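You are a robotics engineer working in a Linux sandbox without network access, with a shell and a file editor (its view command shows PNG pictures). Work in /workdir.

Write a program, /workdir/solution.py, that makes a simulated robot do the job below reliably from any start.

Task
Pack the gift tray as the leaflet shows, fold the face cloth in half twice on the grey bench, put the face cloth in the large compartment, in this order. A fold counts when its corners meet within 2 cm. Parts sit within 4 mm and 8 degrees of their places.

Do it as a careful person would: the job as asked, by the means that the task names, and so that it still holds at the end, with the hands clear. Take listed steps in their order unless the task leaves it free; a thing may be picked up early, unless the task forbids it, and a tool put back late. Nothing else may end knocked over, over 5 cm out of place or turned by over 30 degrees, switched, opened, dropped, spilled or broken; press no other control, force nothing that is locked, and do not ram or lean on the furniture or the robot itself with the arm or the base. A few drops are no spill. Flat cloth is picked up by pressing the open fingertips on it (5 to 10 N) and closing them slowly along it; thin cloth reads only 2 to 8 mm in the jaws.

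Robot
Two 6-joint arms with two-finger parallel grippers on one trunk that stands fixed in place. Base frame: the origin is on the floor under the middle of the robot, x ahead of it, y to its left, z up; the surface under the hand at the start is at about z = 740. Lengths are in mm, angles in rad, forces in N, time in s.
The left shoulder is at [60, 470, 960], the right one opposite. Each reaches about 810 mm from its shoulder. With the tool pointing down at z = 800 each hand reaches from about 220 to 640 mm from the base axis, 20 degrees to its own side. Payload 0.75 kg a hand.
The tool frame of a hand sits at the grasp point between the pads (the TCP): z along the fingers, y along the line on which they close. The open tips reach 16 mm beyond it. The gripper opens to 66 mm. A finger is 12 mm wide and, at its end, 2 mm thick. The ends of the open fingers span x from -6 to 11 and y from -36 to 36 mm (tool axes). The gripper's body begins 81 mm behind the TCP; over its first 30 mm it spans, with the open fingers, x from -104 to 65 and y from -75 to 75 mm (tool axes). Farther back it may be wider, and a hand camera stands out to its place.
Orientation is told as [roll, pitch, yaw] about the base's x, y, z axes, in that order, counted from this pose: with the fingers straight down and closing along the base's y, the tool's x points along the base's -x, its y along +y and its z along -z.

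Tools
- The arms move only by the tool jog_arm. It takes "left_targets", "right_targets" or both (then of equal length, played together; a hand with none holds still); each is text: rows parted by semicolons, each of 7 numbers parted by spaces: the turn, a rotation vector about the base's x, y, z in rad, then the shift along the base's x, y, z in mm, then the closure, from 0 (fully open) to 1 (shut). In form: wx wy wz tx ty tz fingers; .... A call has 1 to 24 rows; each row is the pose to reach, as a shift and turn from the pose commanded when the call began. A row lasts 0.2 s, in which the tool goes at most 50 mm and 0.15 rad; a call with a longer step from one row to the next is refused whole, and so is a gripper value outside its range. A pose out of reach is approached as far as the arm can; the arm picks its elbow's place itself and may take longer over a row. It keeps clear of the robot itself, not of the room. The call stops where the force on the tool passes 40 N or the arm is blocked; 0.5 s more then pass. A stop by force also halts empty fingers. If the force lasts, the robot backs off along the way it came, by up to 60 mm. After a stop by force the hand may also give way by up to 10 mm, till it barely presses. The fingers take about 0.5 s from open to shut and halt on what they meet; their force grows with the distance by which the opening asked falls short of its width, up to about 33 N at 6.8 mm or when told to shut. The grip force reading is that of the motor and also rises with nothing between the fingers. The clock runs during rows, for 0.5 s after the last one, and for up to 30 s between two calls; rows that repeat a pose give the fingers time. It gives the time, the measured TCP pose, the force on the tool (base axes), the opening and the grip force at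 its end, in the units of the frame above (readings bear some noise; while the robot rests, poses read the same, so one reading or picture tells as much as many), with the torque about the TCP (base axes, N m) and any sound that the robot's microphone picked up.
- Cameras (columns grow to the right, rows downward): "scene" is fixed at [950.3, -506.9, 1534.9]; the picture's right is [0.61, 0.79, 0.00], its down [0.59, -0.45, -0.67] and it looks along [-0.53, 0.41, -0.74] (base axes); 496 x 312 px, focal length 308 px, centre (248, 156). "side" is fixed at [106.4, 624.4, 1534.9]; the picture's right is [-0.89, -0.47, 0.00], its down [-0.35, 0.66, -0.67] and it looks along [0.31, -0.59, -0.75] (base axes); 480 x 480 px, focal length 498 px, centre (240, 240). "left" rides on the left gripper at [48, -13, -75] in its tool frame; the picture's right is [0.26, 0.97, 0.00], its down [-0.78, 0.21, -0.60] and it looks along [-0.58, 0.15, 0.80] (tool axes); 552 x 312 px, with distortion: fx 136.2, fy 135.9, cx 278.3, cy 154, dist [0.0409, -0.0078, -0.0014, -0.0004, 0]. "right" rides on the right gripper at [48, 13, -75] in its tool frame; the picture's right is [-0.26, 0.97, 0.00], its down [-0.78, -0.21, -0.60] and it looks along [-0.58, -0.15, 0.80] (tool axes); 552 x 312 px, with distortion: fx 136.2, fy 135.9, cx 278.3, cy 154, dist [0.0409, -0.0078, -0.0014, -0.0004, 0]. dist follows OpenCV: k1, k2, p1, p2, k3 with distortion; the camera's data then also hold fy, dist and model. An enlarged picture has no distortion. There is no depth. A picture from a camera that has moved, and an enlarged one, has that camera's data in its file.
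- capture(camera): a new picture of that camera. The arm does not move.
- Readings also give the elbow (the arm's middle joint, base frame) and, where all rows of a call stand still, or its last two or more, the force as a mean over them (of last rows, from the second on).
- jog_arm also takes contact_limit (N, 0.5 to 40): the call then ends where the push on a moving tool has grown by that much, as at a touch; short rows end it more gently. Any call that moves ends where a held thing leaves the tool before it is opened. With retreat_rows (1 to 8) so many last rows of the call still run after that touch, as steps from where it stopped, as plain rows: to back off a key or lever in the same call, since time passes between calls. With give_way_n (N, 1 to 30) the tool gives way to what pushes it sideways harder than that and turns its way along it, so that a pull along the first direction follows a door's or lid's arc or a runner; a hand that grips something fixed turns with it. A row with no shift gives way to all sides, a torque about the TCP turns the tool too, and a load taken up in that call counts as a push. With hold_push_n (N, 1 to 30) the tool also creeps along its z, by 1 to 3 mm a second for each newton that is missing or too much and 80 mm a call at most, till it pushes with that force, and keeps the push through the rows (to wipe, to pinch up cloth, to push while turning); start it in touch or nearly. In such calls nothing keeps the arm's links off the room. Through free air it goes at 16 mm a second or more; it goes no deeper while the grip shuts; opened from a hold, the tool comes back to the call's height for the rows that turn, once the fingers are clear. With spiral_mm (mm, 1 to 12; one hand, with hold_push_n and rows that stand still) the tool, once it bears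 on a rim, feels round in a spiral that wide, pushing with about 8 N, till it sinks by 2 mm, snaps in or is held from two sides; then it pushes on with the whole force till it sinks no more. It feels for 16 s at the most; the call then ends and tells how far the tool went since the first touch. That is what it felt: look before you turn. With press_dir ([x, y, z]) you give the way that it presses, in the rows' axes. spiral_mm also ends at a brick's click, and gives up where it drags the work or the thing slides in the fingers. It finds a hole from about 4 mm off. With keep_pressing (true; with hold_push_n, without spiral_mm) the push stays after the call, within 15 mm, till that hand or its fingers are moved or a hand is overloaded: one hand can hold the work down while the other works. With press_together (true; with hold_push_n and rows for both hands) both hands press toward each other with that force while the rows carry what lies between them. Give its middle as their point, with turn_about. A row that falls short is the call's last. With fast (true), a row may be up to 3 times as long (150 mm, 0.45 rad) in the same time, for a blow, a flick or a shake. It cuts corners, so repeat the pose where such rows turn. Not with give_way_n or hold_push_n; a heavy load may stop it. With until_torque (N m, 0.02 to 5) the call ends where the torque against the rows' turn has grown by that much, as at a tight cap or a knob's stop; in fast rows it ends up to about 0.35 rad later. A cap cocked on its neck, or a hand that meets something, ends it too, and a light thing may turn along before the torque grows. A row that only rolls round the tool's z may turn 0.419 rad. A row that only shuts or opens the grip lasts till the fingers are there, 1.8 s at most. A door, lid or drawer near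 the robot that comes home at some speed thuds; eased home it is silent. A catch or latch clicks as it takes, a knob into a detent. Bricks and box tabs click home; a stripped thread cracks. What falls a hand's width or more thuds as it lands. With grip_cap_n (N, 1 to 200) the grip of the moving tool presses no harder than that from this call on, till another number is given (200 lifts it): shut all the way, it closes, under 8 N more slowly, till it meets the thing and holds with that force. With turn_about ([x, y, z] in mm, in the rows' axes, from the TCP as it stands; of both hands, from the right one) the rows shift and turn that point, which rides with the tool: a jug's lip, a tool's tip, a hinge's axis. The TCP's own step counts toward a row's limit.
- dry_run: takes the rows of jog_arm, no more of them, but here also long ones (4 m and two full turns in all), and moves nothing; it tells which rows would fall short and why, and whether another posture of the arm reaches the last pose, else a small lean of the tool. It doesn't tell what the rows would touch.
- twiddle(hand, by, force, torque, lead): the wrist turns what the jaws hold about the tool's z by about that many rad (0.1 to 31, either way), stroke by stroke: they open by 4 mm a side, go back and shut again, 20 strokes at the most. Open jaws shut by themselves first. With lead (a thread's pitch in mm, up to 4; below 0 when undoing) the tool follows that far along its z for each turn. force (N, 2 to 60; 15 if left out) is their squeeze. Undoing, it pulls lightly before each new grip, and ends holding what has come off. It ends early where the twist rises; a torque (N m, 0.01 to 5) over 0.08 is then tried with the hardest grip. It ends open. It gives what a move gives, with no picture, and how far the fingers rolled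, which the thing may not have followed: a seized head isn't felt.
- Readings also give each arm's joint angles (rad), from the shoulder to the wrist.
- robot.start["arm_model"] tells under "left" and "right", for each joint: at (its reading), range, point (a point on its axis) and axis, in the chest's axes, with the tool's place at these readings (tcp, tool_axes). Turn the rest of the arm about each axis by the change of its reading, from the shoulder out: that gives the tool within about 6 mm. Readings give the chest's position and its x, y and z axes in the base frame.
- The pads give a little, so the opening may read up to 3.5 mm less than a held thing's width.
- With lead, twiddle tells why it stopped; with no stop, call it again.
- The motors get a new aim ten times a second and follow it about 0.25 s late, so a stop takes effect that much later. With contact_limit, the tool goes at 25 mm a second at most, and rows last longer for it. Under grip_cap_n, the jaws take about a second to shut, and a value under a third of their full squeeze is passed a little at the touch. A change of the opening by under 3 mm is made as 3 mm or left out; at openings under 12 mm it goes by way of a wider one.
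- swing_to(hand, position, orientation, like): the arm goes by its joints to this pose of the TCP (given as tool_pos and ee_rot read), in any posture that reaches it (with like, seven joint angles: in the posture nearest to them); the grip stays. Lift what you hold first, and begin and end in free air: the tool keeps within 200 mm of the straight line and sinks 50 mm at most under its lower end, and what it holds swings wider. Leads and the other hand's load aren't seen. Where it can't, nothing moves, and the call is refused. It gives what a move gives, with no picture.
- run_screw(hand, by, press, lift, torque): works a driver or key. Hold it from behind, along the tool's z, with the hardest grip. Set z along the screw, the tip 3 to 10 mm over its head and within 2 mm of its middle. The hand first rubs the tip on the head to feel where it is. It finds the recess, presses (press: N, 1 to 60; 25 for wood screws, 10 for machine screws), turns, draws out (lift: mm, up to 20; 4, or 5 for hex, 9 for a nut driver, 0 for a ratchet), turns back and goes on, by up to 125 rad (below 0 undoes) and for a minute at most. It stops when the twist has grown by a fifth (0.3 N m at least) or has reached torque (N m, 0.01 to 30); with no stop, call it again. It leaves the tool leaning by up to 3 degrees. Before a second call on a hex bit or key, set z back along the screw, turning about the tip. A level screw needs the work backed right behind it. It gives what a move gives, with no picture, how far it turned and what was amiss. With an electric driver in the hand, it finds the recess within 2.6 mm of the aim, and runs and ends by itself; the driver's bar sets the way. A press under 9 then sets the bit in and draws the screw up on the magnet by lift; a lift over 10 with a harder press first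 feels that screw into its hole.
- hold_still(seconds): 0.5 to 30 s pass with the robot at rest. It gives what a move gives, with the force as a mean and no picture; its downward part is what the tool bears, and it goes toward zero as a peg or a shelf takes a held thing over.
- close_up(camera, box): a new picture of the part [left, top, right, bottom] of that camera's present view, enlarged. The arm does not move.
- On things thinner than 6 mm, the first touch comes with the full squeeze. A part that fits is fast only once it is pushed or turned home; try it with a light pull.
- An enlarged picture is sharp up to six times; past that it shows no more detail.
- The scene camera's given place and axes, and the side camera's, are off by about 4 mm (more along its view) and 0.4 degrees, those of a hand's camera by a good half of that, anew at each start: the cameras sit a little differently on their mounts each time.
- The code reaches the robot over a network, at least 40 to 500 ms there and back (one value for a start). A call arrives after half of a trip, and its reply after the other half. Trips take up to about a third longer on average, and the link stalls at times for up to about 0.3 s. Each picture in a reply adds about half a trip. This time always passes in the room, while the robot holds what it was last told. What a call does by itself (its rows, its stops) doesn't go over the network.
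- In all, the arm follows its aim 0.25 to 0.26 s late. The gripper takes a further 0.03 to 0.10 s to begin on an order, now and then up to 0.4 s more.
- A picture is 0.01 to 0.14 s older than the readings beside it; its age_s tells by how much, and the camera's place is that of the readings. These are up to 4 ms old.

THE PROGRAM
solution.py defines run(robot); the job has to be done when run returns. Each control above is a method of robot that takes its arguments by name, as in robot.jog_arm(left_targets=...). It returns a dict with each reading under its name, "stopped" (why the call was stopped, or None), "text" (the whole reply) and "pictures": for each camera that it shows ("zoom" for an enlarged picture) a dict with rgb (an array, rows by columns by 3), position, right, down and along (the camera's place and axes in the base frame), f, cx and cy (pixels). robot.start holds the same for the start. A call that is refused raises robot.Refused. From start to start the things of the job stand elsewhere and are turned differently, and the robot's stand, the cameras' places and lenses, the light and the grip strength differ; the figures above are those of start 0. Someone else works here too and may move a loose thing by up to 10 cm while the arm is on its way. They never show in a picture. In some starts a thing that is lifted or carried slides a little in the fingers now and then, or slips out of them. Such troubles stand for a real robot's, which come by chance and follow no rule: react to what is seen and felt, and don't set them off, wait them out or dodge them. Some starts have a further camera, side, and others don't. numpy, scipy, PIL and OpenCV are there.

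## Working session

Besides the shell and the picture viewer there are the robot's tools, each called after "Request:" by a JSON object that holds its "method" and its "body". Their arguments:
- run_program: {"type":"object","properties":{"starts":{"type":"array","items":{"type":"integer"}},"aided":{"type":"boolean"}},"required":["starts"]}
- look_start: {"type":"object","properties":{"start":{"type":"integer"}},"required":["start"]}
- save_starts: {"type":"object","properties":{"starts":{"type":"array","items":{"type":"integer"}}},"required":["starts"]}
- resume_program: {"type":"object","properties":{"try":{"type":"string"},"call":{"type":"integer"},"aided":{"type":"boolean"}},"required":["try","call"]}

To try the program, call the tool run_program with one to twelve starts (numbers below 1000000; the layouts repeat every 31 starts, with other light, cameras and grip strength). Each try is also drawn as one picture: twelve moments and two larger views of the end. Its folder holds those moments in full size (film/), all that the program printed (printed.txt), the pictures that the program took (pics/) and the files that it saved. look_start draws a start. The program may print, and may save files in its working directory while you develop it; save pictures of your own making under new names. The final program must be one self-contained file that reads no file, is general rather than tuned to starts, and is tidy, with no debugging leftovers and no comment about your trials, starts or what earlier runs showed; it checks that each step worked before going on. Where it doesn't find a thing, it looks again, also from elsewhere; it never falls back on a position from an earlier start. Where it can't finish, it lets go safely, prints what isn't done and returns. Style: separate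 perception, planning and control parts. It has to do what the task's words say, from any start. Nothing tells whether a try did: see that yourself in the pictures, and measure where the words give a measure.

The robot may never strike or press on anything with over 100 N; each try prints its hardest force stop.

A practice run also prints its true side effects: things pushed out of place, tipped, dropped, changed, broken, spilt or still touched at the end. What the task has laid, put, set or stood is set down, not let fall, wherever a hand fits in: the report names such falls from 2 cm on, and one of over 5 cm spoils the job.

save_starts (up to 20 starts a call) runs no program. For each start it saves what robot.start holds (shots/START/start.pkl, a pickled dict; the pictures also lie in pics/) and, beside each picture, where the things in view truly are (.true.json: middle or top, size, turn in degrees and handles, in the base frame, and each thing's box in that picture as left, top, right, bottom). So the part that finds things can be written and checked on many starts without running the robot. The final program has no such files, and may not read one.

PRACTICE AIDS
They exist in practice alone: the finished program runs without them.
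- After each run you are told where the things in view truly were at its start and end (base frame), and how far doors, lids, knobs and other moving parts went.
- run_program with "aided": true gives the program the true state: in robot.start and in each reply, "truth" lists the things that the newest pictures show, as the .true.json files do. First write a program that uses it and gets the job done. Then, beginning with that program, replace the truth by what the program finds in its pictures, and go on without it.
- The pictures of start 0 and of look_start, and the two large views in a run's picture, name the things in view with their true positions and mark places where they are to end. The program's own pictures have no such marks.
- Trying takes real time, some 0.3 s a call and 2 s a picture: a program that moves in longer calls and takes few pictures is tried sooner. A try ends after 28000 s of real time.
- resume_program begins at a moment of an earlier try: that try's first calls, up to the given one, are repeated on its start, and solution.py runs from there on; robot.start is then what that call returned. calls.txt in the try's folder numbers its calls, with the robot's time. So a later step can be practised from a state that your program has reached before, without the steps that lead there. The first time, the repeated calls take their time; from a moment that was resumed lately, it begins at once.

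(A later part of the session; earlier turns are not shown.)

```bash
cd /workdir; cat src/g_folding.py
```

```text
class Folder:
    """Folds the cloth twice and lays it in the tray."""

    HEM, INSIDE, SLACK, PRESS = 16.0, 8.0, 11.0, 11.0
    ACROSS, BITE, FLAP = 70.0, 17.0, 14.5
    BIAS = np.array([[5.0, 8.3], [-3.5, 8.3]])
    DRAWN_ALONG = np.array([[26.0, 12.0], [8.0, 12.0]])

    def __init__(self, cell):
        self.cell, self.world, self.eyes, self.motion = cell, cell.world, cell.eyes, cell.motion
        self.hands = (cell.right, cell.left)
        self.folds, self.trails, self.centre = 0, 0, None

    def log(self, tag):  #D
        pass  #D
  #D
    def run(self):
        """Looks the cloth over before each step, and goes back a step where it does not lie as it should."""
        for _ in range(16):
            outline = self.look_over() if self.folds else None
            self.log("STATE%d" % self.folds)
            if self.folds == 0:
                self.first_fold()
                self.folds = 1
            elif not is_folded(outline, self.folds):
                self.folds -= 1
                if self.folds == 0:
                    self.loosen(self.centre, outline.corners())
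            elif self.folds == 1:
                self.fold_twice(outline)
                self.folds = 2
            elif in_compartment(outline, self.world.place_of(self.cell.tray)):
                return
            else:
                self.stow(*outline.box())
            self.let_go()
        raise Trouble("the face cloth did not stay folded")

    @property
    def site(self):
        """Where the middle of the once folded cloth's open edge is to lie."""
        return np.array([self.cell.front + 140, max(-50.0, self.cell.beside + 185)])

    @property
    def middle(self):
        """A place between the arms round which there is room for the loose cloth."""
        return np.maximum(self.site, [0, 15])

    def outline(self, hand, centre, radius, layers=1):
        view = self.eyes.look(hand.name, np.r_[centre, BENCH] + ring(radius, 0))
        return ClothOutline(view, self.world.camera(view), centre, radius, BENCH + LAYER * (layers + 0.5) / 2)

    def corner_near(self, hand, expected, radius, arm=30):
        """The corner that the hand sees nearest to the expected one, or None."""
        found = [corner for corner in self.outline(hand, expected.place, radius + 60).corners(arm)
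                 if norm(corner.place - expected.place) < radius and abs(wrap(corner.yaw - expected.yaw)) < 0.7]
        print("  near", hand.name, expected.place, [(c.place, np.degrees(c.yaw), c.flaw) for c in found])  #D
        return min(found, key=lambda corner: norm(corner.place - expected.place) / 10 + corner.flaw, default=None)

    def locate(self):
        """The middle of the cloth, looked for from more places until it is seen."""
        cell = self.cell
        plan = Plan(WORK_AREA[0] - 60, WORK_AREA[1] + 60, 6.0)
        for number in range(4):
            poses = {hand: lookouts(hand.name)[number if number < 3 or hand is cell.right else 0] for hand in self.hands}
            for hand in self.hands[::-1]:
                if number:
                    cell.travel(hand, poses[hand])
                else:
                    cell.rest(hand)
            mask = covered_bench(self.world, [self.eyes.look(name) for name in HANDS], plan, ["purple"])
            if mask.sum() * plan.cell ** 2 > 6000:
                return np.median(plan.places[mask], axis=0)
        raise Trouble("the face cloth was not found")

    def survey(self, hand, centre, layers=1, yaw=None):
        """The cloth's whole outline as a hand sees it from above."""
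        self.cell.rest(*[other for other in self.hands if other is not hand])
        pose = viewpoint(hand.arm, centre, 250, yaw)
        self.cell.travel(hand, reachable(hand.arm, pose + np.r_[25 * tool_frame(pose)[:3, 0], 0, 0, 0]), Hand.WIDEST)
        return self.outline(hand, centre, 230, layers)

    def look_over(self):
        """The folded cloth's outline as the hand that is to take it next sees it."""
        cell = self.cell
        hand, yaw = cell.right, np.pi * (self.folds == 1)
        if self.folds == 2:
            cell.rest(cell.left)
            cell.look_at_tray()
        for attempt in range(3):
            outline = self.survey(hand, self.centre, 2 * self.folds, yaw)
            print("  box", outline.area, outline.area > 6000 and outline.box()[1], outline.clear.mean())  #D
            seen = outline.points.mean(axis=0) if outline.area > 6000 else self.locate()
            moved, self.centre = norm(seen - self.centre), seen
            if moved < 35 and (attempt or is_folded(outline, self.folds)):
                break
        return outline

    def pinch(self, hand, pose, gap, height):
        """Presses the open fingertips on the cloth and closes them along it. Returns where, or None if they miss it."""
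        self.motion.set_jaws({hand: gap})
        free = hand.push
        while height > -13:
            if self.motion.follow({hand: [np.r_[pose[:2], BENCH + height, pose[3:]]]}, step=8, press=True):
                return None
            self.log("down")
            lacking = self.PRESS - (hand.push - free)
            if lacking < 2 or hand.pose[2] - BENCH - height > 11:
                break
            height -= np.clip(lacking / 2, 2, 5)
        touched = hand.pose[:2]
        self.motion.set_jaws({hand: 0.0}, rows=8)
        self.motion.set_jaws({hand: 0.0})
        self.log("pinched")
        return touched if self.holding(hand) else None

    def scoop(self, hand, place, inward):
        """Slides one fingertip along the bench under a fold, and brings the other one down on top of it."""
        gap = 58.0
        hover = scoop_pose(hand.arm, place, inward, -12, gap, BENCH + 7)
        self.cell.travel(hand, raised(hover, 25), gap)
        self.motion.follow({hand: [hover]}, step=9)
        self.motion.settle({hand: hover}, 2.5, 1)
        self.log("hover")
        under = scoop_pose(hand.arm, place, inward, 18, gap, BENCH + 7 + hand.pose[2] - hover[2])
        if self.motion.follow({hand: [under]}, step=4, hold_push_n=1.5, press_dir=[0, 0, -1]):
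            return False
        self.log("under")
        level = hand.pose[2] - gap / 2 * np.sin(SCOOP_LEAN)
        self.motion.follow({hand: [scoop_pose(hand.arm, place, inward, 38, 12, level + 3)]}, step=3, gaps={hand: 12.0})
        self.motion.set_jaws({hand: 0.0}, rows=2)
        self.log("scooped")
        return self.holding(hand)

    @staticmethod
    def holding(*hands):
        return all(1.2 < hand.opening < 40 and hand.gap == 0 for hand in hands)

    def release(self, *hands, gap=30.0, rows=5):
        self.motion.set_jaws({hand: gap for hand in hands}, rows=rows)
        self.log("open")
        self.motion.follow({hand: [raised(hand.pose, 25), reachable(hand.arm, raised(hand.pose, 70))] for hand in hands},
                           step=14)
        self.log("free")

    def let_go(self):
        """Frees the hands if a step has failed. Cloth that hangs from them is laid down by the last one."""
        for hand in sorted(self.hands, key=lambda hand: (self.holding(hand), -hand.opening)):
            if hand.gap < 20 or hand.pose[2] < BENCH + 45:  #D
                self.log("FAILED")
            if self.holding(hand) and hand.pose[2] > BENCH + 45 and not self.holding(*self.hands):
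                if self.folds == 0:
                    self.trail(hand)
                else:
                    self.cell.go(hand, [reachable(hand.arm, raised(hand.pose, BENCH + 30 - hand.pose[2]))], step=14)
            if hand.gap < 20 or hand.pose[2] < BENCH + 45:
                self.release(hand, gap=45.0)

    def take_edge(self, hand, corner, side, careful):
        """Pinches the side edge by a corner, having looked at it from high and from close above.

        Tells whether it showed both times and a single layer is in the jaws. If careful, it pinches only what it saw.
        """
        def pose(height):
            return edge_pose(hand.arm, corner, side, self.INSIDE, self.HEM, BENCH + height, 0.12)

        for height, radius in ((120, 110 if careful else 40), (44, 25)):
            self.cell.travel(hand, pose(height), Hand.WIDEST)
            seen = self.corner_near(hand, corner, radius)
            if careful and not seen:
                return False
            corner = seen or corner
        return self.pinch_at(hand, pose(0), 36.0, 1) is not None and bool(seen) and hand.opening < LAYER + 1

    def pinch_at(self, hand, pose, gap, layers):
        hover = raised(pose, 18 + LAYER * layers)
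        self.cell.go(hand, [raised(hover, 12), hover], step=12, gaps={hand: gap})
        self.motion.settle({hand: hover}, 2.0)
        return self.pinch(hand, pose, gap, 5.0 * layers - 8)

    def take_heap(self, place, gap):
        """Pinches the cloth at a place with the hand that reaches it best, and returns that hand."""
        cell = self.cell
        poses = {hand: best_pose(hand.arm, place, BENCH + 12, hand.arm.bearing(place) + np.array([0, -0.5, 0.5]),
                                 cell.far, hand.pose) for hand in self.hands}
        hand = min(self.hands, key=lambda hand: poses[hand][1])
        cell.rest(*[other for other in self.hands if other is not hand])
        cell.travel(hand, raised(poses[hand][0], 70), Hand.WIDEST)
        self.pinch(hand, poses[hand][0], gap, 10.0)
        return hand

    def drag(self, grip, shift, twist=0.0, gap=Hand.WIDEST, lift=2.0):
        """Grips the cloth at a place and slides it over the bench."""
        hand = self.take_heap(grip, gap)
        if self.holding(hand):
            self.cell.go(hand, [reachable(hand.arm, hand.pose + np.r_[shift, lift, twist, 0, 0])], step=16)
            self.log("dragged")
        self.release(hand, gap=60.0)

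    def trail(self, hand):
        """Lets the cloth hang from one hand and draws it out on the bench."""
        first, last = trail_ends(hand.name, self.middle, self.trails)
        self.trails += 1
        self.cell.rest(*[other for other in self.hands if other is not hand])
        here = hand.pose

        def pose(place, height):
            return reachable(hand.arm, make_pose(place, BENCH + height, here[3]))

        self.cell.go(hand, [pose(here[:2], max(200, here[2] - BENCH)), pose(here[:2], 380), pose(first, 380)], step=30)
        self.log("hung")
        self.cell.go(hand, [pose(first, 345), pose(first + 0.85 * (last - first), 70), pose(last, 22)], step=22)
        self.log("trailed")
        self.release(hand, gap=45.0)

    def loosen(self, centre, corners):
        """Takes the cloth up, by its clearest corner or now and then by its middle, and draws it out."""
        hand = self.take_heap(corners[0].at(18, 18) if corners and self.trails % 3 < 2 else centre, 30.0)
        if self.holding(hand):
            self.trail(hand)
        else:
            self.trails += 1
            self.release(hand, gap=45.0)

    def first_fold(self):
        """Works the cloth until a hem lies ready on its far side, and folds it by that hem."""
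        cell, expected, setbacks = self.cell, None, 0.0
        for _ in range(32):
            centre = self.locate()
            corners = fused_corners([self.survey(hand, centre).corners() for hand in self.hands[::-1]])
            pair, expected = corner_pair(corners, expected), None
            print("pair", [[(c.place, np.degrees(c.yaw), c.flaw) for c in cs] for cs in [corners, [], pair or []]])  #D
            self.log("pair")
            ready = pair is not None and is_far_hem(*pair)
            if pair is None or setbacks >= (6 if ready else 4):
                self.loosen(centre, corners)
                setbacks = 0.0
                continue
            ends = np.array([corner.place for corner in pair])
            line = ends[1] - ends[0]
            shift = shift_into_reach([hand.arm for hand in self.hands], ends, centre, cell.front, cell.beside)
            if shift.any():
                behind = ends.mean(axis=0) + 72 * heading(angle_of(line) + np.pi / 2)
                twist = np.clip(wrap(np.pi / 2 - angle_of(line), np.pi), -0.45, 0.45)
                self.drag(centre + np.clip(behind - centre, -25, 25), shift, twist)
                expected, setbacks = ends + shift, setbacks + 0.5
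                continue
            careful = ready and setbacks < 1.5
            clean = self.take_ends(pair, careful)
            if self.holding(*self.hands) and (clean or not careful):
                span = self.taut_span(np.clip(norm(line) - 30, 160, 212))
                if span and ready and clean and self.fold_once(max(span, 226)):
                    return
                if self.holding(*self.hands):
                    self.lay_out(span or 170)
            self.let_go()
            setbacks += 1
        raise Trouble("the face cloth could not be laid out")

    def take_ends(self, pair, careful):
        """Pinches both ends of a hem, each with the hand on its side. Tells whether both holds are clean."""
        right, left = self.hands
        ends = sorted(zip(pair, (-1, 1)), key=lambda end: end[0].place[1])
        self.cell.rest(left)
        clean = self.take_edge(right, *ends[0], careful)
        if not (clean if careful else self.holding(right)):
            return False
        yaw = min(np.pi, right.arm.bearing(right.pose) + 2.15)
        aside = reachable(right.arm, make_pose(right.pose, BENCH + 22, yaw, (0, 0.5)))
        self.cell.go(right, [raised(right.pose, 14), aside])
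        self.log("aside")
        return self.holding(right) and self.take_edge(left, *ends[1], careful) and self.holding(right) and clean

    def hem_ends(self, middle):
        return middle + np.array([[0, -CLOTH / 2], [0, CLOTH / 2]])

    def taut_span(self, least):
        """Lifts the held hem and parts the hands until it pulls. Returns that span, or None if the hem is lost."""
        (right, left), ends, pulls = self.hands, self.hem_ends(self.site), []
        if not self.spread(ends, least - 24, (-15, 130, 0.1), (-26, 220, 0.2)):
            return None
        for span in np.arange(least, 256, 7):
            if not self.spread(ends, span, (-26, 220, 0.2)):
                return None
            pulls.append(right.side_pull - left.side_pull)
            if pulls[-1] > min(pulls) + 6:
                break
        print("  taut", span, np.round(pulls, 1))  #D
        return span - 4

    def lay_out(self, span):
        """Hangs the cloth from both hands and lays it down so that its lower hem lies flat on the far side."""
        self.log("COARSE")
        ends = self.hem_ends(self.middle + [60, 0])
        if (self.spread(ends, span - 8, (35, 220, 0.2), (0, 325, 0.2), (-45, 305, 0.2))
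                and self.spread(ends, span - 8, (-15, 250, 0.2), (83, 190, 0.2), (150, 110, 0.2), (180, 30, 0.2))):
            self.release(*self.hands, gap=45.0)

    def spread(self, ends, span, *stations, step=25):
        """Moves both hands with the hem through stations. Tells whether they got there with it."""
        paths = {hand: [hem_pose(hand.arm, ends, OWN_SIDE[hand.name], span, *station) for station in stations]
                 for hand in self.hands}
        stopped = self.motion.follow(paths, step=step)
        self.log("spread")
        return not stopped and self.holding(*self.hands)

    def lay_lower_half(self, span):
        """Hangs the cloth from the held hem and lays its lower half on the bench, anew if that lies askew.

        Returns the lower corners, or None if the hem was lost or they do not show.
        """
        ends = self.hem_ends(self.site)
        wanted, aim = [Corner(ends[0], np.pi / 2), Corner(ends[1], np.pi)], ends + self.DRAWN_ALONG
        for ahead in (0, 15, 30):
            if not (self.spread(aim, span - 4, (0, 220, 0.2), (-20, 325, 0.2), (-55 - ahead, 305, 0.2))
                    and self.spread(aim, span - 4, (-15 - ahead, 250, 0.2), (83, 190, 0.2), (150, 120, 0.2))
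                    and self.spread(ends, span - 4, (110, 120, 0.25), (66, 90, 0.42))):
                return None
            lower = [self.corner_near(hand, corner, 70, 26) for hand, corner in zip(self.hands, wanted)]
            if not any(lower) or (all(lower) and lies_straight(*lower)):
                break
        return lower if all(lower) and abs(norm(lower[1].place - lower[0].place) - CLOTH) < 25 else None

    def fold_once(self, span):
        """Lays the held hem on the opposite one, swung a little to the left.

        The inner layer has the shorter way round the next fold, and would otherwise stand out after it.
        """
        self.log("HEM")
        lower = self.lay_lower_half(span)
        if lower is None:
            return False

        def ends():
            return self.BIAS + [corner.place for corner in lower]

        if not (self.spread(ends(), span, (150, 100, 0.2), (100, 100, 0.2), (70, 80, 0.2), step=20)
                and self.spread(ends(), span, (self.HEM + 12, 45, 0.1), step=12)):
            return False
        lower = [self.corner_near(hand, corner, 30, 26) or corner for hand, corner in zip(self.hands, lower)]
        if not self.spread(ends(), span - self.SLACK, (self.HEM, 17, 0.0), step=12):
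            return False
        self.release(*self.hands)
        self.centre = np.mean(ends(), axis=0) - [CLOTH / 4, 0]
        return True

    def fold_twice(self, outline):
        """Lays the right end of the once folded cloth on its left end, moving along the first fold."""
        hand = self.cell.right
        first, last = fold_ends(outline, self.ACROSS)
        way = unit(last - first)

        def pose(place, height, lean):
            return reachable(hand.arm, make_pose(place, BENCH + height, angle_of(way) + np.pi / 2, lean * way), angle_of(way))

        for height, reach in ((120, 30), (50, 12)):
            self.cell.travel(hand, pose(first + self.BITE * way, height, 0.21), Hand.WIDEST)
            first = self.outline(hand, first, 80, 2).edge_at(first, -way, 50, reach)
            print("  first", first, np.degrees(angle_of(way)))  #D
        touched = self.pinch_at(hand, pose(first + self.BITE * way, 0, 0.21), 54.0, 2)
        if touched is None:
            return
        start = hand.pose[:2]

        def over(*stations):
            flap = (touched - first) @ way + self.FLAP + 25 * (pose(last - 30 * way, 26, -0.2)[4:] @ way - 0.1)
            print("  flap", flap, (touched - first) @ way, hand.opening)  #D
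            course = ((last - start) @ way - flap) * way
            path = [pose(start + share * course, height, 0.21 - 0.41 * share) for share, height in stations]
            moved = self.cell.go(hand, path, step=15)
            self.log("arc")
            return path[-1] if moved and self.holding(hand) else None

        if over((0.05, 60), (0.25, 102), (0.5, 118), (0.6, 114)) is None:
            return
        last = self.outline(hand, last, 80, 2).edge_at(last, way, 50, 30)
        print("  last", last)  #D
        end = over((0.8, 92), (0.95, 55), (1, 26))
        if end is None:
            return
        self.motion.settle({hand: end}, 2.0, 1)
        self.motion.follow({hand: [hand.pose + np.r_[14 * way, 6, 0, 0, 0]]}, step=3, gaps={hand: 30.0})
        self.log("open")
        self.cell.go(hand, [raised(hand.pose, 30), raised(hand.pose, 70)], step=14)
        self.log("free")
        self.centre = last - CLOTH / 4 * way + (self.ACROSS - CLOTH / 4) * heading(angle_of(way) + np.pi / 2)

    def stow(self, corners, sides):
        """Takes the stack by its last fold, and draws it over the tray's wall into the large compartment."""
        cell, hand = self.cell, self.cell.right
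        if not self.scoop(hand, (corners[0].place + corners[3].place) / 2, corners[0].yaw):
            return
        start, end = hand.pose, self.world.place_of(cell.tray) @ frame(LARGE_COMPARTMENT)

        def pose(place, height, yaw, lean):
            return reachable(hand.arm, make_pose(place, BENCH + height, yaw, lean * heading(yaw + np.pi / 2)))

        def inside(*stations):
            return [pose(apply(end, np.array([0, y, 0])), height, yaw_of(end), lean) for y, height, lean in stations]

        gate = inside((205, 45, 0.55))[0]
        steer = np.clip(wrap(angle_of(start[:2] - gate[:2]) - np.pi / 2), -0.45, 0.45)
        approach = [pose(start[:2] + share * (gate[:2] - start[:2]), height, steer, 0.6) for share, height in ((0.25, 35), (0.8, 40))]
        for path in (approach + [gate], inside((150, 62, 0.5), (70, 62, 0.5)), inside((10, 45, 0.45), (-34, 26, 0.45))):
            moved = cell.go(hand, path, step=18)
            self.log("stow")
            self.centre = hand.pose[:2] + [0, 35]
            if not (moved and self.holding(hand)):
                return
        self.motion.set_jaws({hand: 32.0}, rows=4)
        cell.go(hand, [drawn_back(hand.pose, 30), raised(drawn_back(hand.pose, 45), 50)], step=16)
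        self.log("free")
```

```bash
cd /workdir; ls runs | sed 's/_start.*//' | uniq -c | tail -22; cat an/tab.py; cat an/f2.py; cat src/d_planning2.py
```

```text
      1 045
      1 046
      1 047
      1 048
      2 049
      2 050
      4 051
     12 052
     12 053
     12 054
      1 055
      1 056
     12 057
     12 058
     12 059
     12 060
     12 061
     12 062
     12 063
     12 064
     12 065
     12 066
import sys,glob,re,pickle,numpy as np
np.set_printoptions(linewidth=200)
def states(run):
    log=pickle.load(open(run+'/log.pkl','rb')); T={}; last=None
    for n,name,k,r in log:
        c=[x for x in r.get('truth') or [] if x['name']=='face cloth']
        if c: last=np.array(c[0]['own_corners'])
        T[n]=(last,r)
    ev=[]
    for l in open(run+'/out.txt'):
        m=re.match(r'(\w+) +n(\d+) t',l)
        if m: ev.append((m.group(1),int(m.group(2)),l))
    return T,ev
def fmt(v): return '%3d,%3d'%tuple(np.round(v[:2]))
for pat in sys.argv[1:]:
  for run in sorted(glob.glob('/workdir/runs/'+pat)):
    try: T,ev=states(run)
    except Exception as e: continue
    tags=[e[0] for e in ev]
    if 'arc' not in tags: continue
    i=tags.index('arc')
    if 'STATE1' not in tags[:i] or 'pinched' not in tags[:i]: continue
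    s1=max(k for k in range(i) if tags[k]=='STATE1'); p=max(k for k in range(i) if tags[k]=='pinched')
    C=T[ev[s1][1]][0]
    # order: a=lower left, b=lower right, c=upper right, d=upper left
    L=np.argsort(C[:,1]); r=L[:2][np.argsort(C[L[:2],2])]; l=L[2:][np.argsort(C[L[2:],2])]; a,d,b,c=l[0],l[1],r[0],r[1]
    P=T[ev[p][1]][0]
    op=lambda k: float(re.findall(r'o([\d.]+) Fz',ev[k][2])[-1])
    txt='%-12s f1 L %s R %s | pin dy %3d %3d %3d off %3d o%4.1f %4.1f'%(run[-11:],fmt(C[d]-C[a]),fmt(C[c]-C[b]),P[a,1]-C[a,1],P[b,1]-C[b,1],P[c,1]-C[c,1],P[c,1]-P[b,1],op(p),op(i))
    for k in [k for k in range(i,len(tags)) if tags[k]=='STATE2'][:2]:
        E=T[ev[k][1]][0]; txt+=' | %s %s %s S%2.0f'%(fmt(E[d]-E[a]),fmt(E[c]-E[a]),fmt(E[b]-E[a]),np.linalg.norm(E[:,None,:2]-E[:,:2],axis=2).max())
    print(txt)
import sys,glob,re,numpy as np
sys.argv,pats=sys.argv[:1],sys.argv[1:]
exec(open('an/tab.py').read())
def hands(l):
    return {m[0]:(np.array([float(x) for x in m[1].split()]),float(m[2])) for m in re.findall(r'\| ([lr]) \[([^\]]*)\] o([\d.]+)',l)}
rows=[]
for pat in pats:
  for run in sorted(glob.glob('/workdir/runs/'+pat)):
    try: T,ev=states(run)
    except Exception: continue
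    tags=[e[0] for e in ev]
    if 'arc' not in tags: continue
    i=tags.index('arc')
    if len(tags)<i+2 or tags[i+1]!='arc' or 'STATE2' not in tags or 'STATE1' not in tags[:i]: continue
    s1=max(k for k in range(i) if tags[k]=='STATE1'); p=max(k for k in range(i) if tags[k]=='pinched')
    s2=[k for k in range(i,len(tags)) if tags[k]=='STATE2']
    C=T[ev[s1][1]][0]
    L=np.argsort(C[:,1]); r=L[:2][np.argsort(C[L[:2],2])]; l=L[2:][np.argsort(C[L[2:],2])]; a,d,b,c=l[0],l[1],r[0],r[1]
    o=open(run+'/out.txt').read()
    deg=float(re.findall(r'  first \[.*\] ([\d.]+)',o)[0]); way=np.array([np.cos(np.radians(deg)),np.sin(np.radians(deg))]); M=np.array([[way[1],-way[0]],way])
    fl=[float(x) for x in re.findall(r'  flap ([\d.]+) ([\d.]+) ([\d.]+)',o)[1]]
    last=np.array([float(x) for x in re.findall(r'  last \[(.*)\]',o)[0].split()])
    R=lambda v: M@v[:2]
    E=T[ev[i+1][1]][0]; H=hands(ev[i+1][2])['r'][0]; S=T[ev[s2[0]][1]][0]
    X=T[ev[s2[1]][1]][0] if len(s2)>1 else S
    tw=np.degrees(np.arctan2(*(C[a]+C[d]-C[b]-C[c])[1::-1])); row=dict(run=run[-12:],werr=deg-tw,L=R(C[d]-C[a]),Rr=R(C[c]-C[b]),o=fl[2],bite=fl[1],flap=fl[0],hand_last=R(H[:2]-last),last_a=R(last-E[a,:2]),bH=R(E[b]-H),cH=R(E[c]-H),bz=E[b,2]-740,Hz=H[2]-740,
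       db=R(S[b]-S[a]-E[b]+E[a]),dc=R(S[c]-S[a]-E[c]+E[a]),b=R(S[b]-S[a]),c=R(S[c]-S[a]),d=R(S[d]-S[a]),sb=(X[b]-X[a])[:2]-R(S[b]-S[a]),sc=(X[c]-X[a])[:2]-R(S[c]-S[a]),sd=(X[d]-X[a])[:2]-R(S[d]-S[a]))
    rows.append(row)
    print(' '.join('%s %s'%(k,v if k=='run' else fmt(v) if np.ndim(v) else '%4.1f'%v) for k,v in row.items() if k not in('sb','sc','sd','d','bH','cH','bz','Hz','db','dc')))
for k in rows[0]:
    if k!='run':
        v=np.array([r[k] for r in rows]); print(k,np.median(v,0).round(1),(1.48*np.median(abs(v-np.median(v,0)),0)).round(1),v.std(0).round(1))
import pickle; pickle.dump(rows,open('tmp/f2rows.pkl','wb'))


CLOTH = 272.0
LAYER = 6.0
SCOOP_LEAN = 0.82
OWN_SIDE = {"left": 1, "right": -1}


def reachable(arm, pose, way=None):
    """The pose, leaned that way, or else away from the shoulder, as far as it takes to reach it."""
    away = np.r_[0, 0, 0, 0, 0.02 * heading(arm.bearing(pose) if way is None else way)]
    while arm.stretch(pose) > REACH and norm(pose[4:]) < 1:
        pose = pose + away
    return turned_near(pose, arm)


def in_the_way(spots, shape, place, pose, gap, margin):
    """Which places lie within a margin of a part, or of where the fingers come down that take it in this pose."""
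    x, y, _ = (apply(inverse(tool_frame(pose)), np.c_[spots, np.full(len(spots), pose[2])]) - FINGERTIPS).T
    return (distance_to(shape, place, spots) < margin) | ((abs(x) < 17 + margin) & (abs(y) < gap / 2 + 4 + margin))


def pinning_pose(arm, shape, place):
    """The pose of the left hand above the left end of a part, leaning so as to leave room on its right."""
    end = place[:2, 3] + 0.6 * (shape.size[0] - shape.size[1]) * np.sign(place[1, 0]) * place[:2, 0]
    return reachable(arm, make_pose(end, BENCH + shape.size[2] + 14, -0.3, (0, -0.5)))


def clearing_slide(cloth, crowded, others, front, far):
    """A short slide that takes the cloth's places off one thing and not on to others; each is a shape and its place."""
    def crowding(shift):
        return sum(weight * (np.maximum(25 - distance_to(*thing, cloth + shift), 0) ** 2).sum()
                   for weight, thing in [(4, crowded)] + [(1, other) for other in others]
                   ) + (np.maximum(abs(cloth[:, 0] + shift[0] - (front + far) / 2) - (far - front) / 2, 0) ** 2).sum()

    return min((90 * heading(angle) for angle in np.arange(16) * np.pi / 8), key=crowding)


def fused_corners(seen):
    """The corners seen from two places, the clearest first.

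    A corner that lies on the bench shows at the same place from both; the tip of a raised fold does not.
    """
    corners = [Corner(corner.place, corner.yaw, corner.flaw + 4) for corner in seen[0] + seen[1]]
    for first, second in itertools.product(*seen):
        apart = norm(first.place - second.place)
        if apart < 16:
            corners.append(Corner((first.place + second.place) / 2, first.yaw + wrap(second.yaw - first.yaw) / 2,
                                  (first.flaw + second.flaw) / 2 + (apart / 8) ** 2))
    return sorted(corners, key=lambda corner: corner.flaw)


def corner_pair(corners, expected):
    """The likeliest two ends of one hem, anticlockwise, or None; expected are their places, if known."""
    choices = []
    for first, second in itertools.permutations(corners, 2):
        line = second.place - first.place
        bends = abs(wrap(np.array([first.yaw, second.yaw - np.pi / 2]) - angle_of(line)))
        if 160 < norm(line) < CLOTH + 25 and bends.max() < 1.25:
            cost = first.flaw + second.flaw + max(0.0, CLOTH - 25 - norm(line)) / 20 + (bends ** 2).sum()
            if expected is not None:
                cost += np.minimum(norm(expected - [first.place, second.place]), 100).sum() / 15
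            choices.append((cost + abs(wrap(angle_of(line) - np.pi / 2)) / 2, first, second))
    return min(choices, key=lambda choice: choice[0])[1:] if choices else None


def is_far_hem(right, left):
    """Whether these corners end a hem that lies well spread on the far side of the cloth."""
    line = left.place - right.place
    return (norm(line) > 180 and abs(wrap(angle_of(line) - np.pi / 2)) < 1.0
            and -0.35 < wrap(right.yaw) < 2.3 and -0.85 < wrap(left.yaw - np.pi) < 1.7)


def shift_into_reach(arms, ends, centre, front, beside):
    """A short shift of the cloth after which the right and the left arm reach two places on it; zero if they do now."""
    shifts = block(np.arange(-300, 301, 10), np.arange(-400, 401, 10), [0])[:, :2]
    ends = ends[np.argsort(ends[:, 1]), None] + shifts
    reaches = norm(ends - np.array([arm.shoulder[:2] for arm in arms])[:, None])
    room = np.min([*(REACH + 50 - reaches), *(reaches - 280), *(ends[..., 0] - front - 20), *(ends[..., 1] - beside - 47),
                   centre[0] + shifts[:, 0] - front - 40, centre[1] + shifts[:, 1] - beside - 80], axis=0)
    if room[np.argmin(norm(shifts))] >= 0:
        return np.zeros(2)
    return shifts[np.argmax(np.minimum(room, 45) - norm(shifts) / 5)]


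def edge_pose(arm, corner, side, inside, back, z, lean):
    """A pose by the first (side -1) or second (side 1) end of a hem that closes along it.

    It lies inside from the side edge and back from the hem, and leans inward. The camera is toward the far side.
    """
    inward, backward = corner.yaw + np.pi / 2 * np.array([side > 0, side < 0])
    place = corner.place + inside * heading(inward) + back * heading(backward)
    way = -np.sign(arm.shoulder[1])
    winding = min(3.3 - (3.3 - way * (backward - arm.bearing(place))) % np.pi, 2.92)
    return reachable(arm, make_pose(place, z, arm.bearing(place) + way * winding, lean * heading(inward)))


def hem_pose(arm, ends, side, span, back, height, lean):
    """The pose of the left (side 1) or right (side -1) of two hands that hold a hem so far back from two places."""
    line = unit(ends[1] - ends[0])
    backward = angle_of(line) + np.pi / 2
    place = (ends[0] + ends[1] + side * span * line) / 2 + back * heading(backward)
    return reachable(arm, make_pose(place, BENCH + height, backward, -0.25 * side * line - lean * heading(backward)))


def lies_straight(right, left):
    """Whether these two corners end a hem that lies stretched out across the bench."""
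    line = left.place - right.place
    bends = wrap(np.array([np.pi / 2, right.yaw, left.yaw - np.pi / 2]) - angle_of(line))
    return abs(norm(line) - CLOTH) < 14 and abs(bends).max() < 0.17


def fold_ends(outline, across):
    """The places on the right and the left end of the once folded cloth that lie so far from its fold."""
    corners, sides = outline.box()
    near = heading(corners[0].yaw + np.pi / 2)
    fold = [outline.edge_at(corners[3].at(0, share * sides[1]), near, 80, 20) for share in (0.22, 0.78)]
    way = unit(fold[1] - fold[0])
    middle = np.mean(fold, axis=0) + across * heading(angle_of(way) - np.pi / 2)
    return [outline.edge_at(middle + side * sides[1] / 2 * way, side * way, 50, 25) for side in (-1, 1)]


def scoop_pose(arm, place, inward, inside, gap, z):
    """A pose that leans toward a fold at this place, with the lower fingertip so far inside it and at the level z."""
    middle = place + (inside + gap / 2 * np.cos(SCOOP_LEAN)) * heading(inward)
    return reachable(arm, make_pose(middle, z + gap / 2 * np.sin(SCOOP_LEAN), inward - np.pi / 2,
                                    SCOOP_LEAN * heading(inward)), inward)


def trail_ends(hand, site, number):
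    """Where a hanging cloth first touches the bench, and where the hand ends that draws it out."""
    ways = ([((-40, 330), (30, -30)), ((-80, 130), (190, 90)), ((30, -10), (-20, 350))] if hand == "left"
            else [((-80, 0), (170, -40))])
    return site + np.array(ways[number % len(ways)])


def is_folded(outline, folds):
    """Whether the outline is that of the cloth with all its corners together after so many folds."""
    if outline.area < (CLOTH + 6 * (folds - 1)) ** 2 / 2 ** folds:
        return False
    sides = outline.box()[1]
    excess = sides - (CLOTH / 2, CLOTH / folds)
    return outline.area > (0.94 - 0.03 * folds) * sides.prod() and (excess < (18 if folds == 1 else 26, 24)).all()


def in_compartment(outline, tray):
    local = apply(inverse(tray), np.c_[outline.points, np.full(len(outline.points), BENCH)]) - LARGE_COMPARTMENT
    return bool((abs(local[:, :2]) < COMPARTMENT_SIZE / 2 + 3).all())
```

```bash
cd /workdir; cat exp/g1.py; cat exp/g6.py; cat src/c_perception2.py; cat src/z_main.py
```

```text
@staged
def run(cell,stage):
    f=Folder(cell); L,R=cell.left,cell.right; p=Packer(cell,f)
    try:
        if stage is None:
            cell.calibrate_cameras(); cell.survey_tray(); p.run(); cell.rest(L,R); ck_dump(cell,'packed')
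        if stage=='hem':
            if f.fold_once(): f.folds=1
            else: f.let_go()
        if stage in('once','twice'): f.folds=1+(stage=='twice'); f.centre=f.site-[68,-68*(f.folds-1)]
        f.run(); shot(cell,'end',apply(cell.world.place_of(cell.tray),np.zeros(3)),190)
        if stage is None: p.run()
        print('ALL DONE')
    except Trouble as t: print('TROUBLE',t)
    cell.withdraw(); f.log('END')
_log=Folder.log
def _log2(s,tag):
    _log(s,tag)
    if tag=='HEM': ck_dump(s.cell,'hem')
    if tag in('STATE1','STATE2','FAILED','pair','hung'):
        c=[x for x in s.motion.robot.truth or [] if x['name']=='face cloth']
        shot(s.cell,tag,c[0]['centre'] if c else (*(s.site if s.centre is None else s.centre),760),260 if tag in('FAILED','hung') else 200)
Folder.log=_log2
def _after(name,stage):
    g=getattr(Folder,name)
    def h(s,*a):
        r=g(s,*a)
        if r: ck_dump(s.cell,stage)
        return r
    setattr(Folder,name,h)
_after('fold_once','once'); _after('fold_twice','twice')
LIMIT[:]=[300,800]
def reopen(f,outline,gap):
    cell=f.cell; corners,_=outline.box(); right,left=f.hands
    for hand,corner,side in ((right,corners[0],-1),(left,corners[1],1)):
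        pose=edge_pose(hand.arm,corner,side,38,30,BENCH,0.0)
        cell.travel(hand,raised(pose,70),gap)
        if f.pinch_at(hand,pose,gap,2) is None: return False
        if hand is right:
            yaw = min(np.pi, right.arm.bearing(right.pose) + 2.15)
            cell.go(right,[raised(right.pose,10),reachable(right.arm, make_pose(right.pose, BENCH + 24, yaw, (0, 0.5)))])
    f.log('TOP'); f.lay_out(180); return True
@staged
def run(cell,stage):
    f=Folder(cell); L,R=cell.left,cell.right
    try:
        cell.calibrate_cameras(); cell.survey_tray(); f.first_fold(); f.let_go(); f.folds=1
        o=f.look_over(); f.log('STATE1'); f.folds=0
        gap=(20.0,25.0)[int(cell.motion.robot.start['left_wrist_force'][0]*10)%2]; print('GAP',gap)
        reopen(f,o,gap); f.let_go()
        centre=f.locate(); corners = fused_corners([f.survey(hand, centre).corners() for hand in f.hands[::-1]]); pair=corner_pair(corners,None)
        print('READY',pair is not None and is_far_hem(*pair)); f.log('pair')
        print('ALL DONE')
    except Trouble as t: print('TROUBLE',t)
    f.log('END')


class Corner:
    """A square corner of the cloth. The cloth fills the quarter turn that follows yaw; a low flaw marks a clear one."""

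    def __init__(self, place, yaw, flaw=0.0):
        self.place, self.yaw, self.flaw = place, yaw, flaw

    def at(self, first, second):
        """The place that lies so far along its first and its second edge."""
        return self.place + first * heading(self.yaw) + second * heading(self.yaw + np.pi / 2)


class ClothOutline:
    """The outline that the cloth has in a view if it lies at the level z: points 1 mm apart, anticlockwise."""

    def __init__(self, view, camera, centre, radius, z):
        plan = Plan(centre - radius, centre + radius, 1.0)
        mask = (plan.drawn(view, camera, view.coloured(["purple"]), z) > 0.5).astype(np.uint8)
        mask = cv2.morphologyEx(cv2.morphologyEx(mask, cv2.MORPH_CLOSE, plan.disc(5)), cv2.MORPH_OPEN, plan.disc(3))
        self.area = float(mask.sum())
        self.points, self.clear = np.zeros((0, 2)), np.zeros(0, bool)
        if self.area < 600:
            return
        points = ndimage.gaussian_filter1d(plan.outlines(mask)[0][::-1], 1.2, axis=0, mode="wrap")
        lengths = np.r_[0, np.cumsum(norm(np.diff(points, axis=0)))]
        self.points = np.array([np.interp(np.arange(lengths[-1]), lengths, column) for column in points.T]).T
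        outward = unit(np.roll(self.points, -3, axis=0) - np.roll(self.points, 3, axis=0))[:, ::-1] * [1, -1]
        beside = np.c_[self.points + 6 * outward, np.full(len(outward), z)]
        level = view.sample((view.log - view.white).mean(axis=2), view.pixels(apply(inverse(camera), beside))[None])[0]
        self.clear = (level > -0.82) & (abs(self.points - centre) < radius - 3).all(axis=1)

    def corners(self, arm=36, bluntness=3.5):
        """The places where two straight stretches of that length meet squarely, the clearest first."""
        count = len(self.points)
        if count < 3 * arm:
            return []
        lines, flaws = [], 0.0
        for way in (1, -1):
            index = (np.arange(count)[:, None] + way * np.arange(int(1.5 * bluntness) + 1, arm)) % count
            stretch = self.points[index]
            middle = stretch.mean(axis=1)
            along = unit(np.einsum("k,nkc->nc", np.linspace(-1, 1, index.shape[1]), stretch))
            lines.append((middle, along))
            bend = abs(cross(along[:, None], stretch - middle[:, None])).max(axis=1)
            flaws = flaws + (bend / 2.0) ** 2 + 12 * (1 - self.clear[index].mean(axis=1))
        (first_middle, first), (second_middle, second) = lines
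        sine = cross(first, second)
        places = first_middle + first * (cross(second_middle - first_middle, second) / np.maximum(sine, 0.1))[:, None]
        skew = np.arctan2(sine, (first * second).sum(axis=1)) - np.pi / 2
        flaws = flaws + (skew / 0.2) ** 2 + (norm(places - self.points) / bluntness) ** 2
        best = np.flatnonzero((flaws < 9) & (flaws == ndimage.minimum_filter1d(flaws, arm, mode="wrap")))
        return sorted((Corner(places[k], angle_of(first[k]) + skew[k] / 2, flaws[k]) for k in best),
                      key=lambda corner: corner.flaw)

    def edge_at(self, place, outward, length, reach):
        """The place, moved outward or inward on to the outline's stretch of that length around it, if that is seen."""
        offsets = self.points[self.clear] - place
        offsets = offsets[(abs(cross(outward, offsets)) < length / 2) & (abs(offsets @ outward) < reach)] @ outward
        return place + np.median(offsets) * outward if len(offsets) > 12 else place

    def box(self):
        """The corners of the least rectangle round the outline, anticlockwise from the far right one, and its sides."""
        centre, sides, degrees = cv2.minAreaRect(self.points.astype(np.float32))
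        yaw = wrap(np.radians(degrees), np.pi / 2)
        sides = np.array(sides if abs(wrap(np.radians(degrees) - yaw, np.pi)) < 1 else sides[::-1])
        corners = [Corner(centre + x * sides[0] / 2 * heading(yaw) + y * sides[1] / 2 * heading(yaw + np.pi / 2),
                          yaw + (k + 1) * np.pi / 2) for k, (x, y) in enumerate(((1, -1), (1, 1), (-1, 1), (-1, -1)))]
        return corners, sides


def run(robot):
    cell = Cell(robot)
    folder = Folder(cell)
    packer = Packer(cell, folder)
    steps = [("finding the tray", cell.survey_tray), ("packing the tray", packer.run),
             ("folding the face cloth and laying it in the large compartment", folder.run),
             ("checking the packed parts", packer.run)]
    try:
        cell.calibrate_cameras()
        while steps:
            steps[0][1]()
            steps.pop(0)
    except (Trouble, robot.Refused) as trouble:
        print("Not done: %s (%s)." % ("; ".join(name for name, _ in steps), trouble))
    cell.withdraw()
```

```bash
cd /workdir; python3 an/tab.py '057*' '054*' '053*'; python3 an/f2.py '057*'; cat tools/sum.sh; tools/sum.sh 065
```

```text
057_start31  f1 L  -5,  1 R   2, 11 | pin dy -11 -15 -17 off   9 o 8.3  7.0 |  -4,  2   2, 13   2,  5 S13
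057_start33  f1 L  -3,  5 R   6, 13 | pin dy  -8 -13 -12 off  14 o 8.2  7.3
057_start39  f1 L  -7,  1 R   3, 11 | pin dy  -9 -13 -17 off   7 o 8.2  7.4 |  -6,  2   1, 10   1,  2 S11
057_start41  f1 L   4, -9 R  -3,  6 | pin dy -10 -13 -13 off   6 o10.0 10.4 |   4, -8  -7, 18   2,  1 S28 |   4, -3  -7, 18   5, -1 S24
057_start43  f1 L  -8,  5 R   7, 13 | pin dy  -8 -12 -12 off  13 o 7.8  7.0 |  -6,  6   4,  6   1,  3 S10 |  -6,  7   1,  7   3, -1 S12
057_start44  f1 L   0,  3 R   8, 17 | pin dy -10 -14 -15 off  16 o 7.3  6.2
057_start45  f1 L  -3,  4 R   4, 11 | pin dy -11 -14 -16 off   9 o 7.3  6.6 |  -3,  5   5,  2   3, -6 S13 |  -4,  5   2,  3   5,-10 S17
057_start46  f1 L  -6,  5 R   7, 13 | pin dy -11 -17 -20 off  10 o 8.1  6.8 |  -6,  5   0, 12  -3,  7 S12 |  -5,  8   1, 10  -1,  1 S10
057_start48  f1 L   2, -7 R  -2, 17 | pin dy -11 -15 -20 off  12 o 8.6  6.3 |   2, -6   0,  8   0,  0 S14
057_start52  f1 L  -7, -6 R  -7,  7 | pin dy  -9 -10 -12 off   5 o 8.4  7.2 |  -7, -6  -4, 13   7, -8 S24 |  -6, -5  -9,  9  12,-13 S30
057_start53  f1 L   1, -6 R  -8, 11 | pin dy -11 -12 -16 off   7 o 7.6  6.7 |   2, -5   0, 14   9,  1 S19 |   0, -1  -4, 13   8, -4 S21
057_start68  f1 L  -3,  1 R   2, 14 | pin dy  -9 -11 -17 off   8 o 7.0  5.9 |  -2,  1  -1,  6  -2, -1 S 7 |  -3,  3  -3,  5   1, -7 S13
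054_start32  f1 L  -1, -1 R   0,  7 | pin dy  -9 -12 -16 off   3 o 6.4  4.4 |  -1, -1  -8,  1  -9,-15 S17 |  -2,  1  -8,  2  -9,-16 S18
054_start34  f1 L  -4, -3 R  -2,  7 | pin dy  -8 -10 -10 off   7 o 8.3  7.8 |  -4, -3  -4, 12   1,  0 S15 |  -3, -2  -7,  9   4, -5 S18
054_start35  f1 L  -4, -1 R  -1,  8 | pin dy  -6 -10  -4 off  14 o 6.8  6.5 |  -3,  0   1, -1  -2,-11 S11 |  -3,  1  -2, -1   2,-15 S17
054_start36  f1 L  -5, -3 R   5, 20 | pin dy   0  -4  -5 off  19 o 5.8  4.0 |  -4, -2   0, -7  -5,-14 S15 |  -4,  1   1,-10   4,-22 S24
054_start38  f1 L  -5, -4 R  -4,  8 | pin dy  -6 -10  -4 off  14 o10.2 10.2 |  -4, -3  -2, -4   4,-16 S16 |  -4, -1  -3, -3   8,-18 S21
054_start42  f1 L  -5, -1 R  -1,  7 | pin dy -10 -14 -12 off   9 o 7.6  7.0 |  -4,  0  -5,  5  -1, -6 S12 |  -4,  1  -6,  3   1,-12 S17
054_start47  f1 L  -4,  0 R  -4, 13 | pin dy  -2  -6 -13 off   6 o 4.6  4.2 |  -4,  0  -9, -2 -11,-18 S21 |  -3,  0  -5,-11  -4,-25 S25
054_start49  f1 L  -4,-11 R  -9,  6 | pin dy -13 -17 -22 off   1 o 8.0  6.4 |  -3,-10 -15, -8 -12,-25 S28 |  -2, -7 -12,-15  -3,-33 S33
054_start50  f1 L  -6,  0 R   0,  5 | pin dy  -4  -9  -9 off   5 o 9.0  8.7 |  -5,  1  -2,  5  -3, -7 S12 |  -5,  2  -3,  2   1,-13 S16
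054_start51  f1 L  -3, -5 R -10,  7 | pin dy  -9 -14 -17 off   4 o 7.4  4.3 |  -2, -3  -8, -1  -2,-20 S20 |  -2, -1  -7, -1   8,-24 S27
054_start61  f1 L -11,-15 R  -5,  8 | pin dy  -9 -11  -5 off  14 o 9.7  9.3 |  -9,-14 -11,  3   1, -9 S17 | -10,-11 -13,  3   3,-12 S22
run /057_start31 werr -1.6 L  -5,  1 Rr   3, 11 o  7.0 bite 16.9 flap 28.4 hand_last   5,-30 last_a -64, -1 b   2,  5 c   3, 13
run /057_start39 werr  0.1 L  -7,  1 Rr   3, 11 o  7.4 bite 16.1 flap 25.1 hand_last   5,-23 last_a -74,  6 b   1,  2 c   1, 10
run /057_start41 werr  0.1 L   4, -9 Rr  -3,  6 o 10.4 bite 16.3 flap 23.3 hand_last  -1,-24 last_a -61, -6 b   2,  1 c  -8, 18
run /057_start43 werr -0.8 L  -9,  4 Rr   5, 14 o  7.0 bite 17.7 flap 30.7 hand_last   3,-28 last_a -75,  4 b   0,  3 c   3,  7
run /057_start45 werr  0.4 L  -3,  4 Rr   3, 11 o  6.6 bite 19.0 flap 38.0 hand_last   4,-37 last_a -67,  7 b   3, -6 c   5,  2
run /057_start46 werr -1.2 L  -6,  5 Rr   7, 13 o  6.8 bite 16.3 flap 26.3 hand_last   1,-28 last_a -73,  4 b  -3,  7 c   0, 12
run /057_start48 werr  0.6 L   2, -7 Rr  -1, 17 o  6.3 bite 16.6 flap 30.6 hand_last   2,-29 last_a -65,  3 b   0,  0 c   0,  8
run /057_start52 werr -1.4 L  -5, -7 Rr  -8,  5 o  7.2 bite 16.6 flap 30.1 hand_last   3,-31 last_a -62, -7 b   9, -6 c  -7, 12
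run /057_start53 werr  1.4 L   1, -6 Rr  -8, 11 o  6.7 bite 15.3 flap 22.8 hand_last   4,-23 last_a -67,  3 b   9,  1 c   0, 14
run /057_start68 werr -1.0 L  -3,  1 Rr   0, 14 o  5.9 bite 18.3 flap 29.3 hand_last  -1,-30 last_a -62, -1 b  -2, -1 c  -2,  6
werr -0.4 1.2 0.9
L [-4.1  0.8] [3.5 5.2] [4.  5.1]
Rr [ 1.2 11.1] [4.3 3.5] [5.  3.4]
o 6.9 0.4 1.2
bite 16.6 0.6 1.0
flap 28.9 3.3 4.2
hand_last [  3.3 -28.4] [2.2 2.8] [2.2 4. ]
last_a [-66.2   2.8] [6.8 5.6] [5.  4.6]
bH [ 47.3 -30.3] [4.8 6.7] [ 4.1 10.8]
cH [62.9 16.7] [8.8 7.5] [6.9 6.3]
bz 43.0 9.6 6.1
Hz 26.2 2.5 1.8
db [20.  60.9] [2.9 4.4] [ 3.9 10. ]
dc [ 1. 17.] [1.1 2.2] [1.1 7.5]
b [1.5 1.1] [2.6 3.3] [3.8 4. ]
c [ 0.2 10.8] [3.5 4.4] [3.9 4.3]
d [-3.6  1.4] [3.5 5.2] [3.7 5.1]
sb [ 1.8 -4.2] [2.1 2.9] [1.5 2.6]
sc [-0.9  0. ] [1.6 0.7] [1.4 1. ]
sd [-0.2  2.2] [0.7 2.7] [0.9 1.7]
#!/bin/sh
cd /workdir; date; python3 an/tab.py "$1*"
for r in runs/$1_*; do echo ${r#runs/} $(grep "^TROUBLE\|^Runtime\|^ALL DONE\|Error" $r/out.txt | cut -c1-60) $(tail -1 $r/out.txt) lost $(grep -c "^LOST" $r/out.txt) failed $(grep -c "^FAILED" $r/out.txt) pair $(grep -c "^pair  " $r/out.txt) $(grep "^HEM\|^STATE\|^REVIEW" $r/out.txt | awk '{print $1}' | sed 's/STATE//'); done
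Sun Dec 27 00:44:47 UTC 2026
065_start1023 lost failed pair
065_start1024 lost failed pair
065_start1025 lost failed pair
065_start1026 lost failed pair
065_start1028 lost failed pair
065_start1031 lost failed pair
065_start1033 lost failed pair
065_start1035 lost failed pair
065_start1036 lost failed pair
065_start1037 lost failed pair
065_start1039 lost failed pair
065_start1042 lost failed pairgrep: runs/065_start1023/out.txt: No such file or directory
tail: cannot open 'runs/065_start1023/out.txt' for reading: No such file or directory
grep: runs/065_start1023/out.txt: No such file or directory
grep: runs/065_start1023/out.txt: No such file or directory
grep: runs/065_start1023/out.txt: No such file or directory
grep: runs/065_start1023/out.txt: No such file or directory
grep: runs/065_start1024/out.txt: No such file or directory
tail: cannot open 'runs/065_start1024/out.txt' for reading: No such file or directory
grep: runs/065_start1024/out.txt: No such file or directory
grep: runs/065_start1024/out.txt: No such file or directory
grep: runs/065_start1024/out.txt: No such file or directory
grep: runs/065_start1024/out.txt: No such file or directory
grep: runs/065_start1025/out.txt: No such file or directory
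tail: cannot open 'runs/065_start1025/out.txt' for reading: No such file or directory
grep: runs/065_start1025/out.txt: No such file or directory
grep: runs/065_start1025/out.txt: No such file or directory
grep: runs/065_start1025/out.txt: No such file or directory
grep: runs/065_start1025/out.txt: No such file or directory
grep: runs/065_start1026/out.txt: No such file or directory
tail: cannot open 'runs/065_start1026/out.txt' for reading: No such file or directory
grep: runs/065_start1026/out.txt: No such file or directory
grep: runs/065_start1026/out.txt: No such file or directory
grep: runs/065_start1026/out.txt: No such file or directory
grep: runs/065_start1026/out.txt: No such file or directory
grep: runs/065_start1028/out.txt: No such file or directory
tail: cannot open 'runs/065_start1028/out.txt' for reading: No such file or directory
grep: runs/065_start1028/out.txt: No such file or directory
grep: runs/065_start1028/out.txt: No such file or directory
grep: runs/065_start1028/out.txt: No such file or directory
grep: runs/065_start1028/out.txt: No such file or directory
grep: runs/065_start1031/out.txt: No such file or directory
tail: cannot open 'runs/065_start1031/out.txt' for reading: No such file or directory
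grep: runs/065_start1031/out.txt: No such file or directory
grep: runs/065_start1031/out.txt: No such file or directory
grep: runs/065_start1031/out.txt: No such file or directory
grep: runs/065_start1031/out.txt: No such file or directory
grep: runs/065_start1033/out.txt: No such file or directory
tail: cannot open 'runs/065_start1033/out.txt' for reading: No such file or directory
grep: runs/065_start1033/out.txt: No such file or directory
grep: runs/065_start1033/out.txt: No such file or directory
grep: runs/065_start1033/out.txt: No such file or directory
grep: runs/065_start1033/out.txt: No such file or directory
grep: runs/065_start1035/out.txt: No such file or directory
tail: cannot open 'runs/065_start1035/out.txt' for reading: No such file or directory
grep: runs/065_start1035/out.txt: No such file or directory
grep: runs/065_start1035/out.txt: No such file or directory
grep: runs/065_start1035/out.txt: No such file or directory
grep: runs/065_start1035/out.txt: No such file or directory
grep: runs/065_start1036/out.txt: No such file or directory
tail: cannot open 'runs/065_start1036/out.txt' for reading: No such file or directory
grep: runs/065_start1036/out.txt: No such file or directory
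grep: runs/065_start1036/out.txt: No such file or directory
grep: runs/065_start1036/out.txt: No such file or directory
grep: runs/065_start1036/out.txt: No such file or directory
grep: runs/065_start1037/out.txt: No such file or directory
tail: cannot open 'runs/065_start1037/out.txt' for reading: No such file or directory
grep: runs/065_start1037/out.txt: No such file or directory
grep: runs/065_start1037/out.txt: No such file or directory
grep: runs/065_start1037/out.txt: No such file or directory
grep: runs/065_start1037/out.txt: No such file or directory
grep: runs/065_start1039/out.txt: No such file or directory
tail: cannot open 'runs/065_start1039/out.txt' for reading: No such file or directory
grep: runs/065_start1039/out.txt: No such file or directory
grep: runs/065_start1039/out.txt: No such file or directory
grep: runs/065_start1039/out.txt: No such file or directory
grep: runs/065_start1039/out.txt: No such file or directory
grep: runs/065_start1042/out.txt: No such file or directory
tail: cannot open 'runs/065_start1042/out.txt' for reading: No such file or directory
grep: runs/065_start1042/out.txt: No such file or directory
grep: runs/065_start1042/out.txt: No such file or directory
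grep: runs/065_start1042/out.txt: No such file or directory
grep: runs/065_start1042/out.txt: No such file or directory
```

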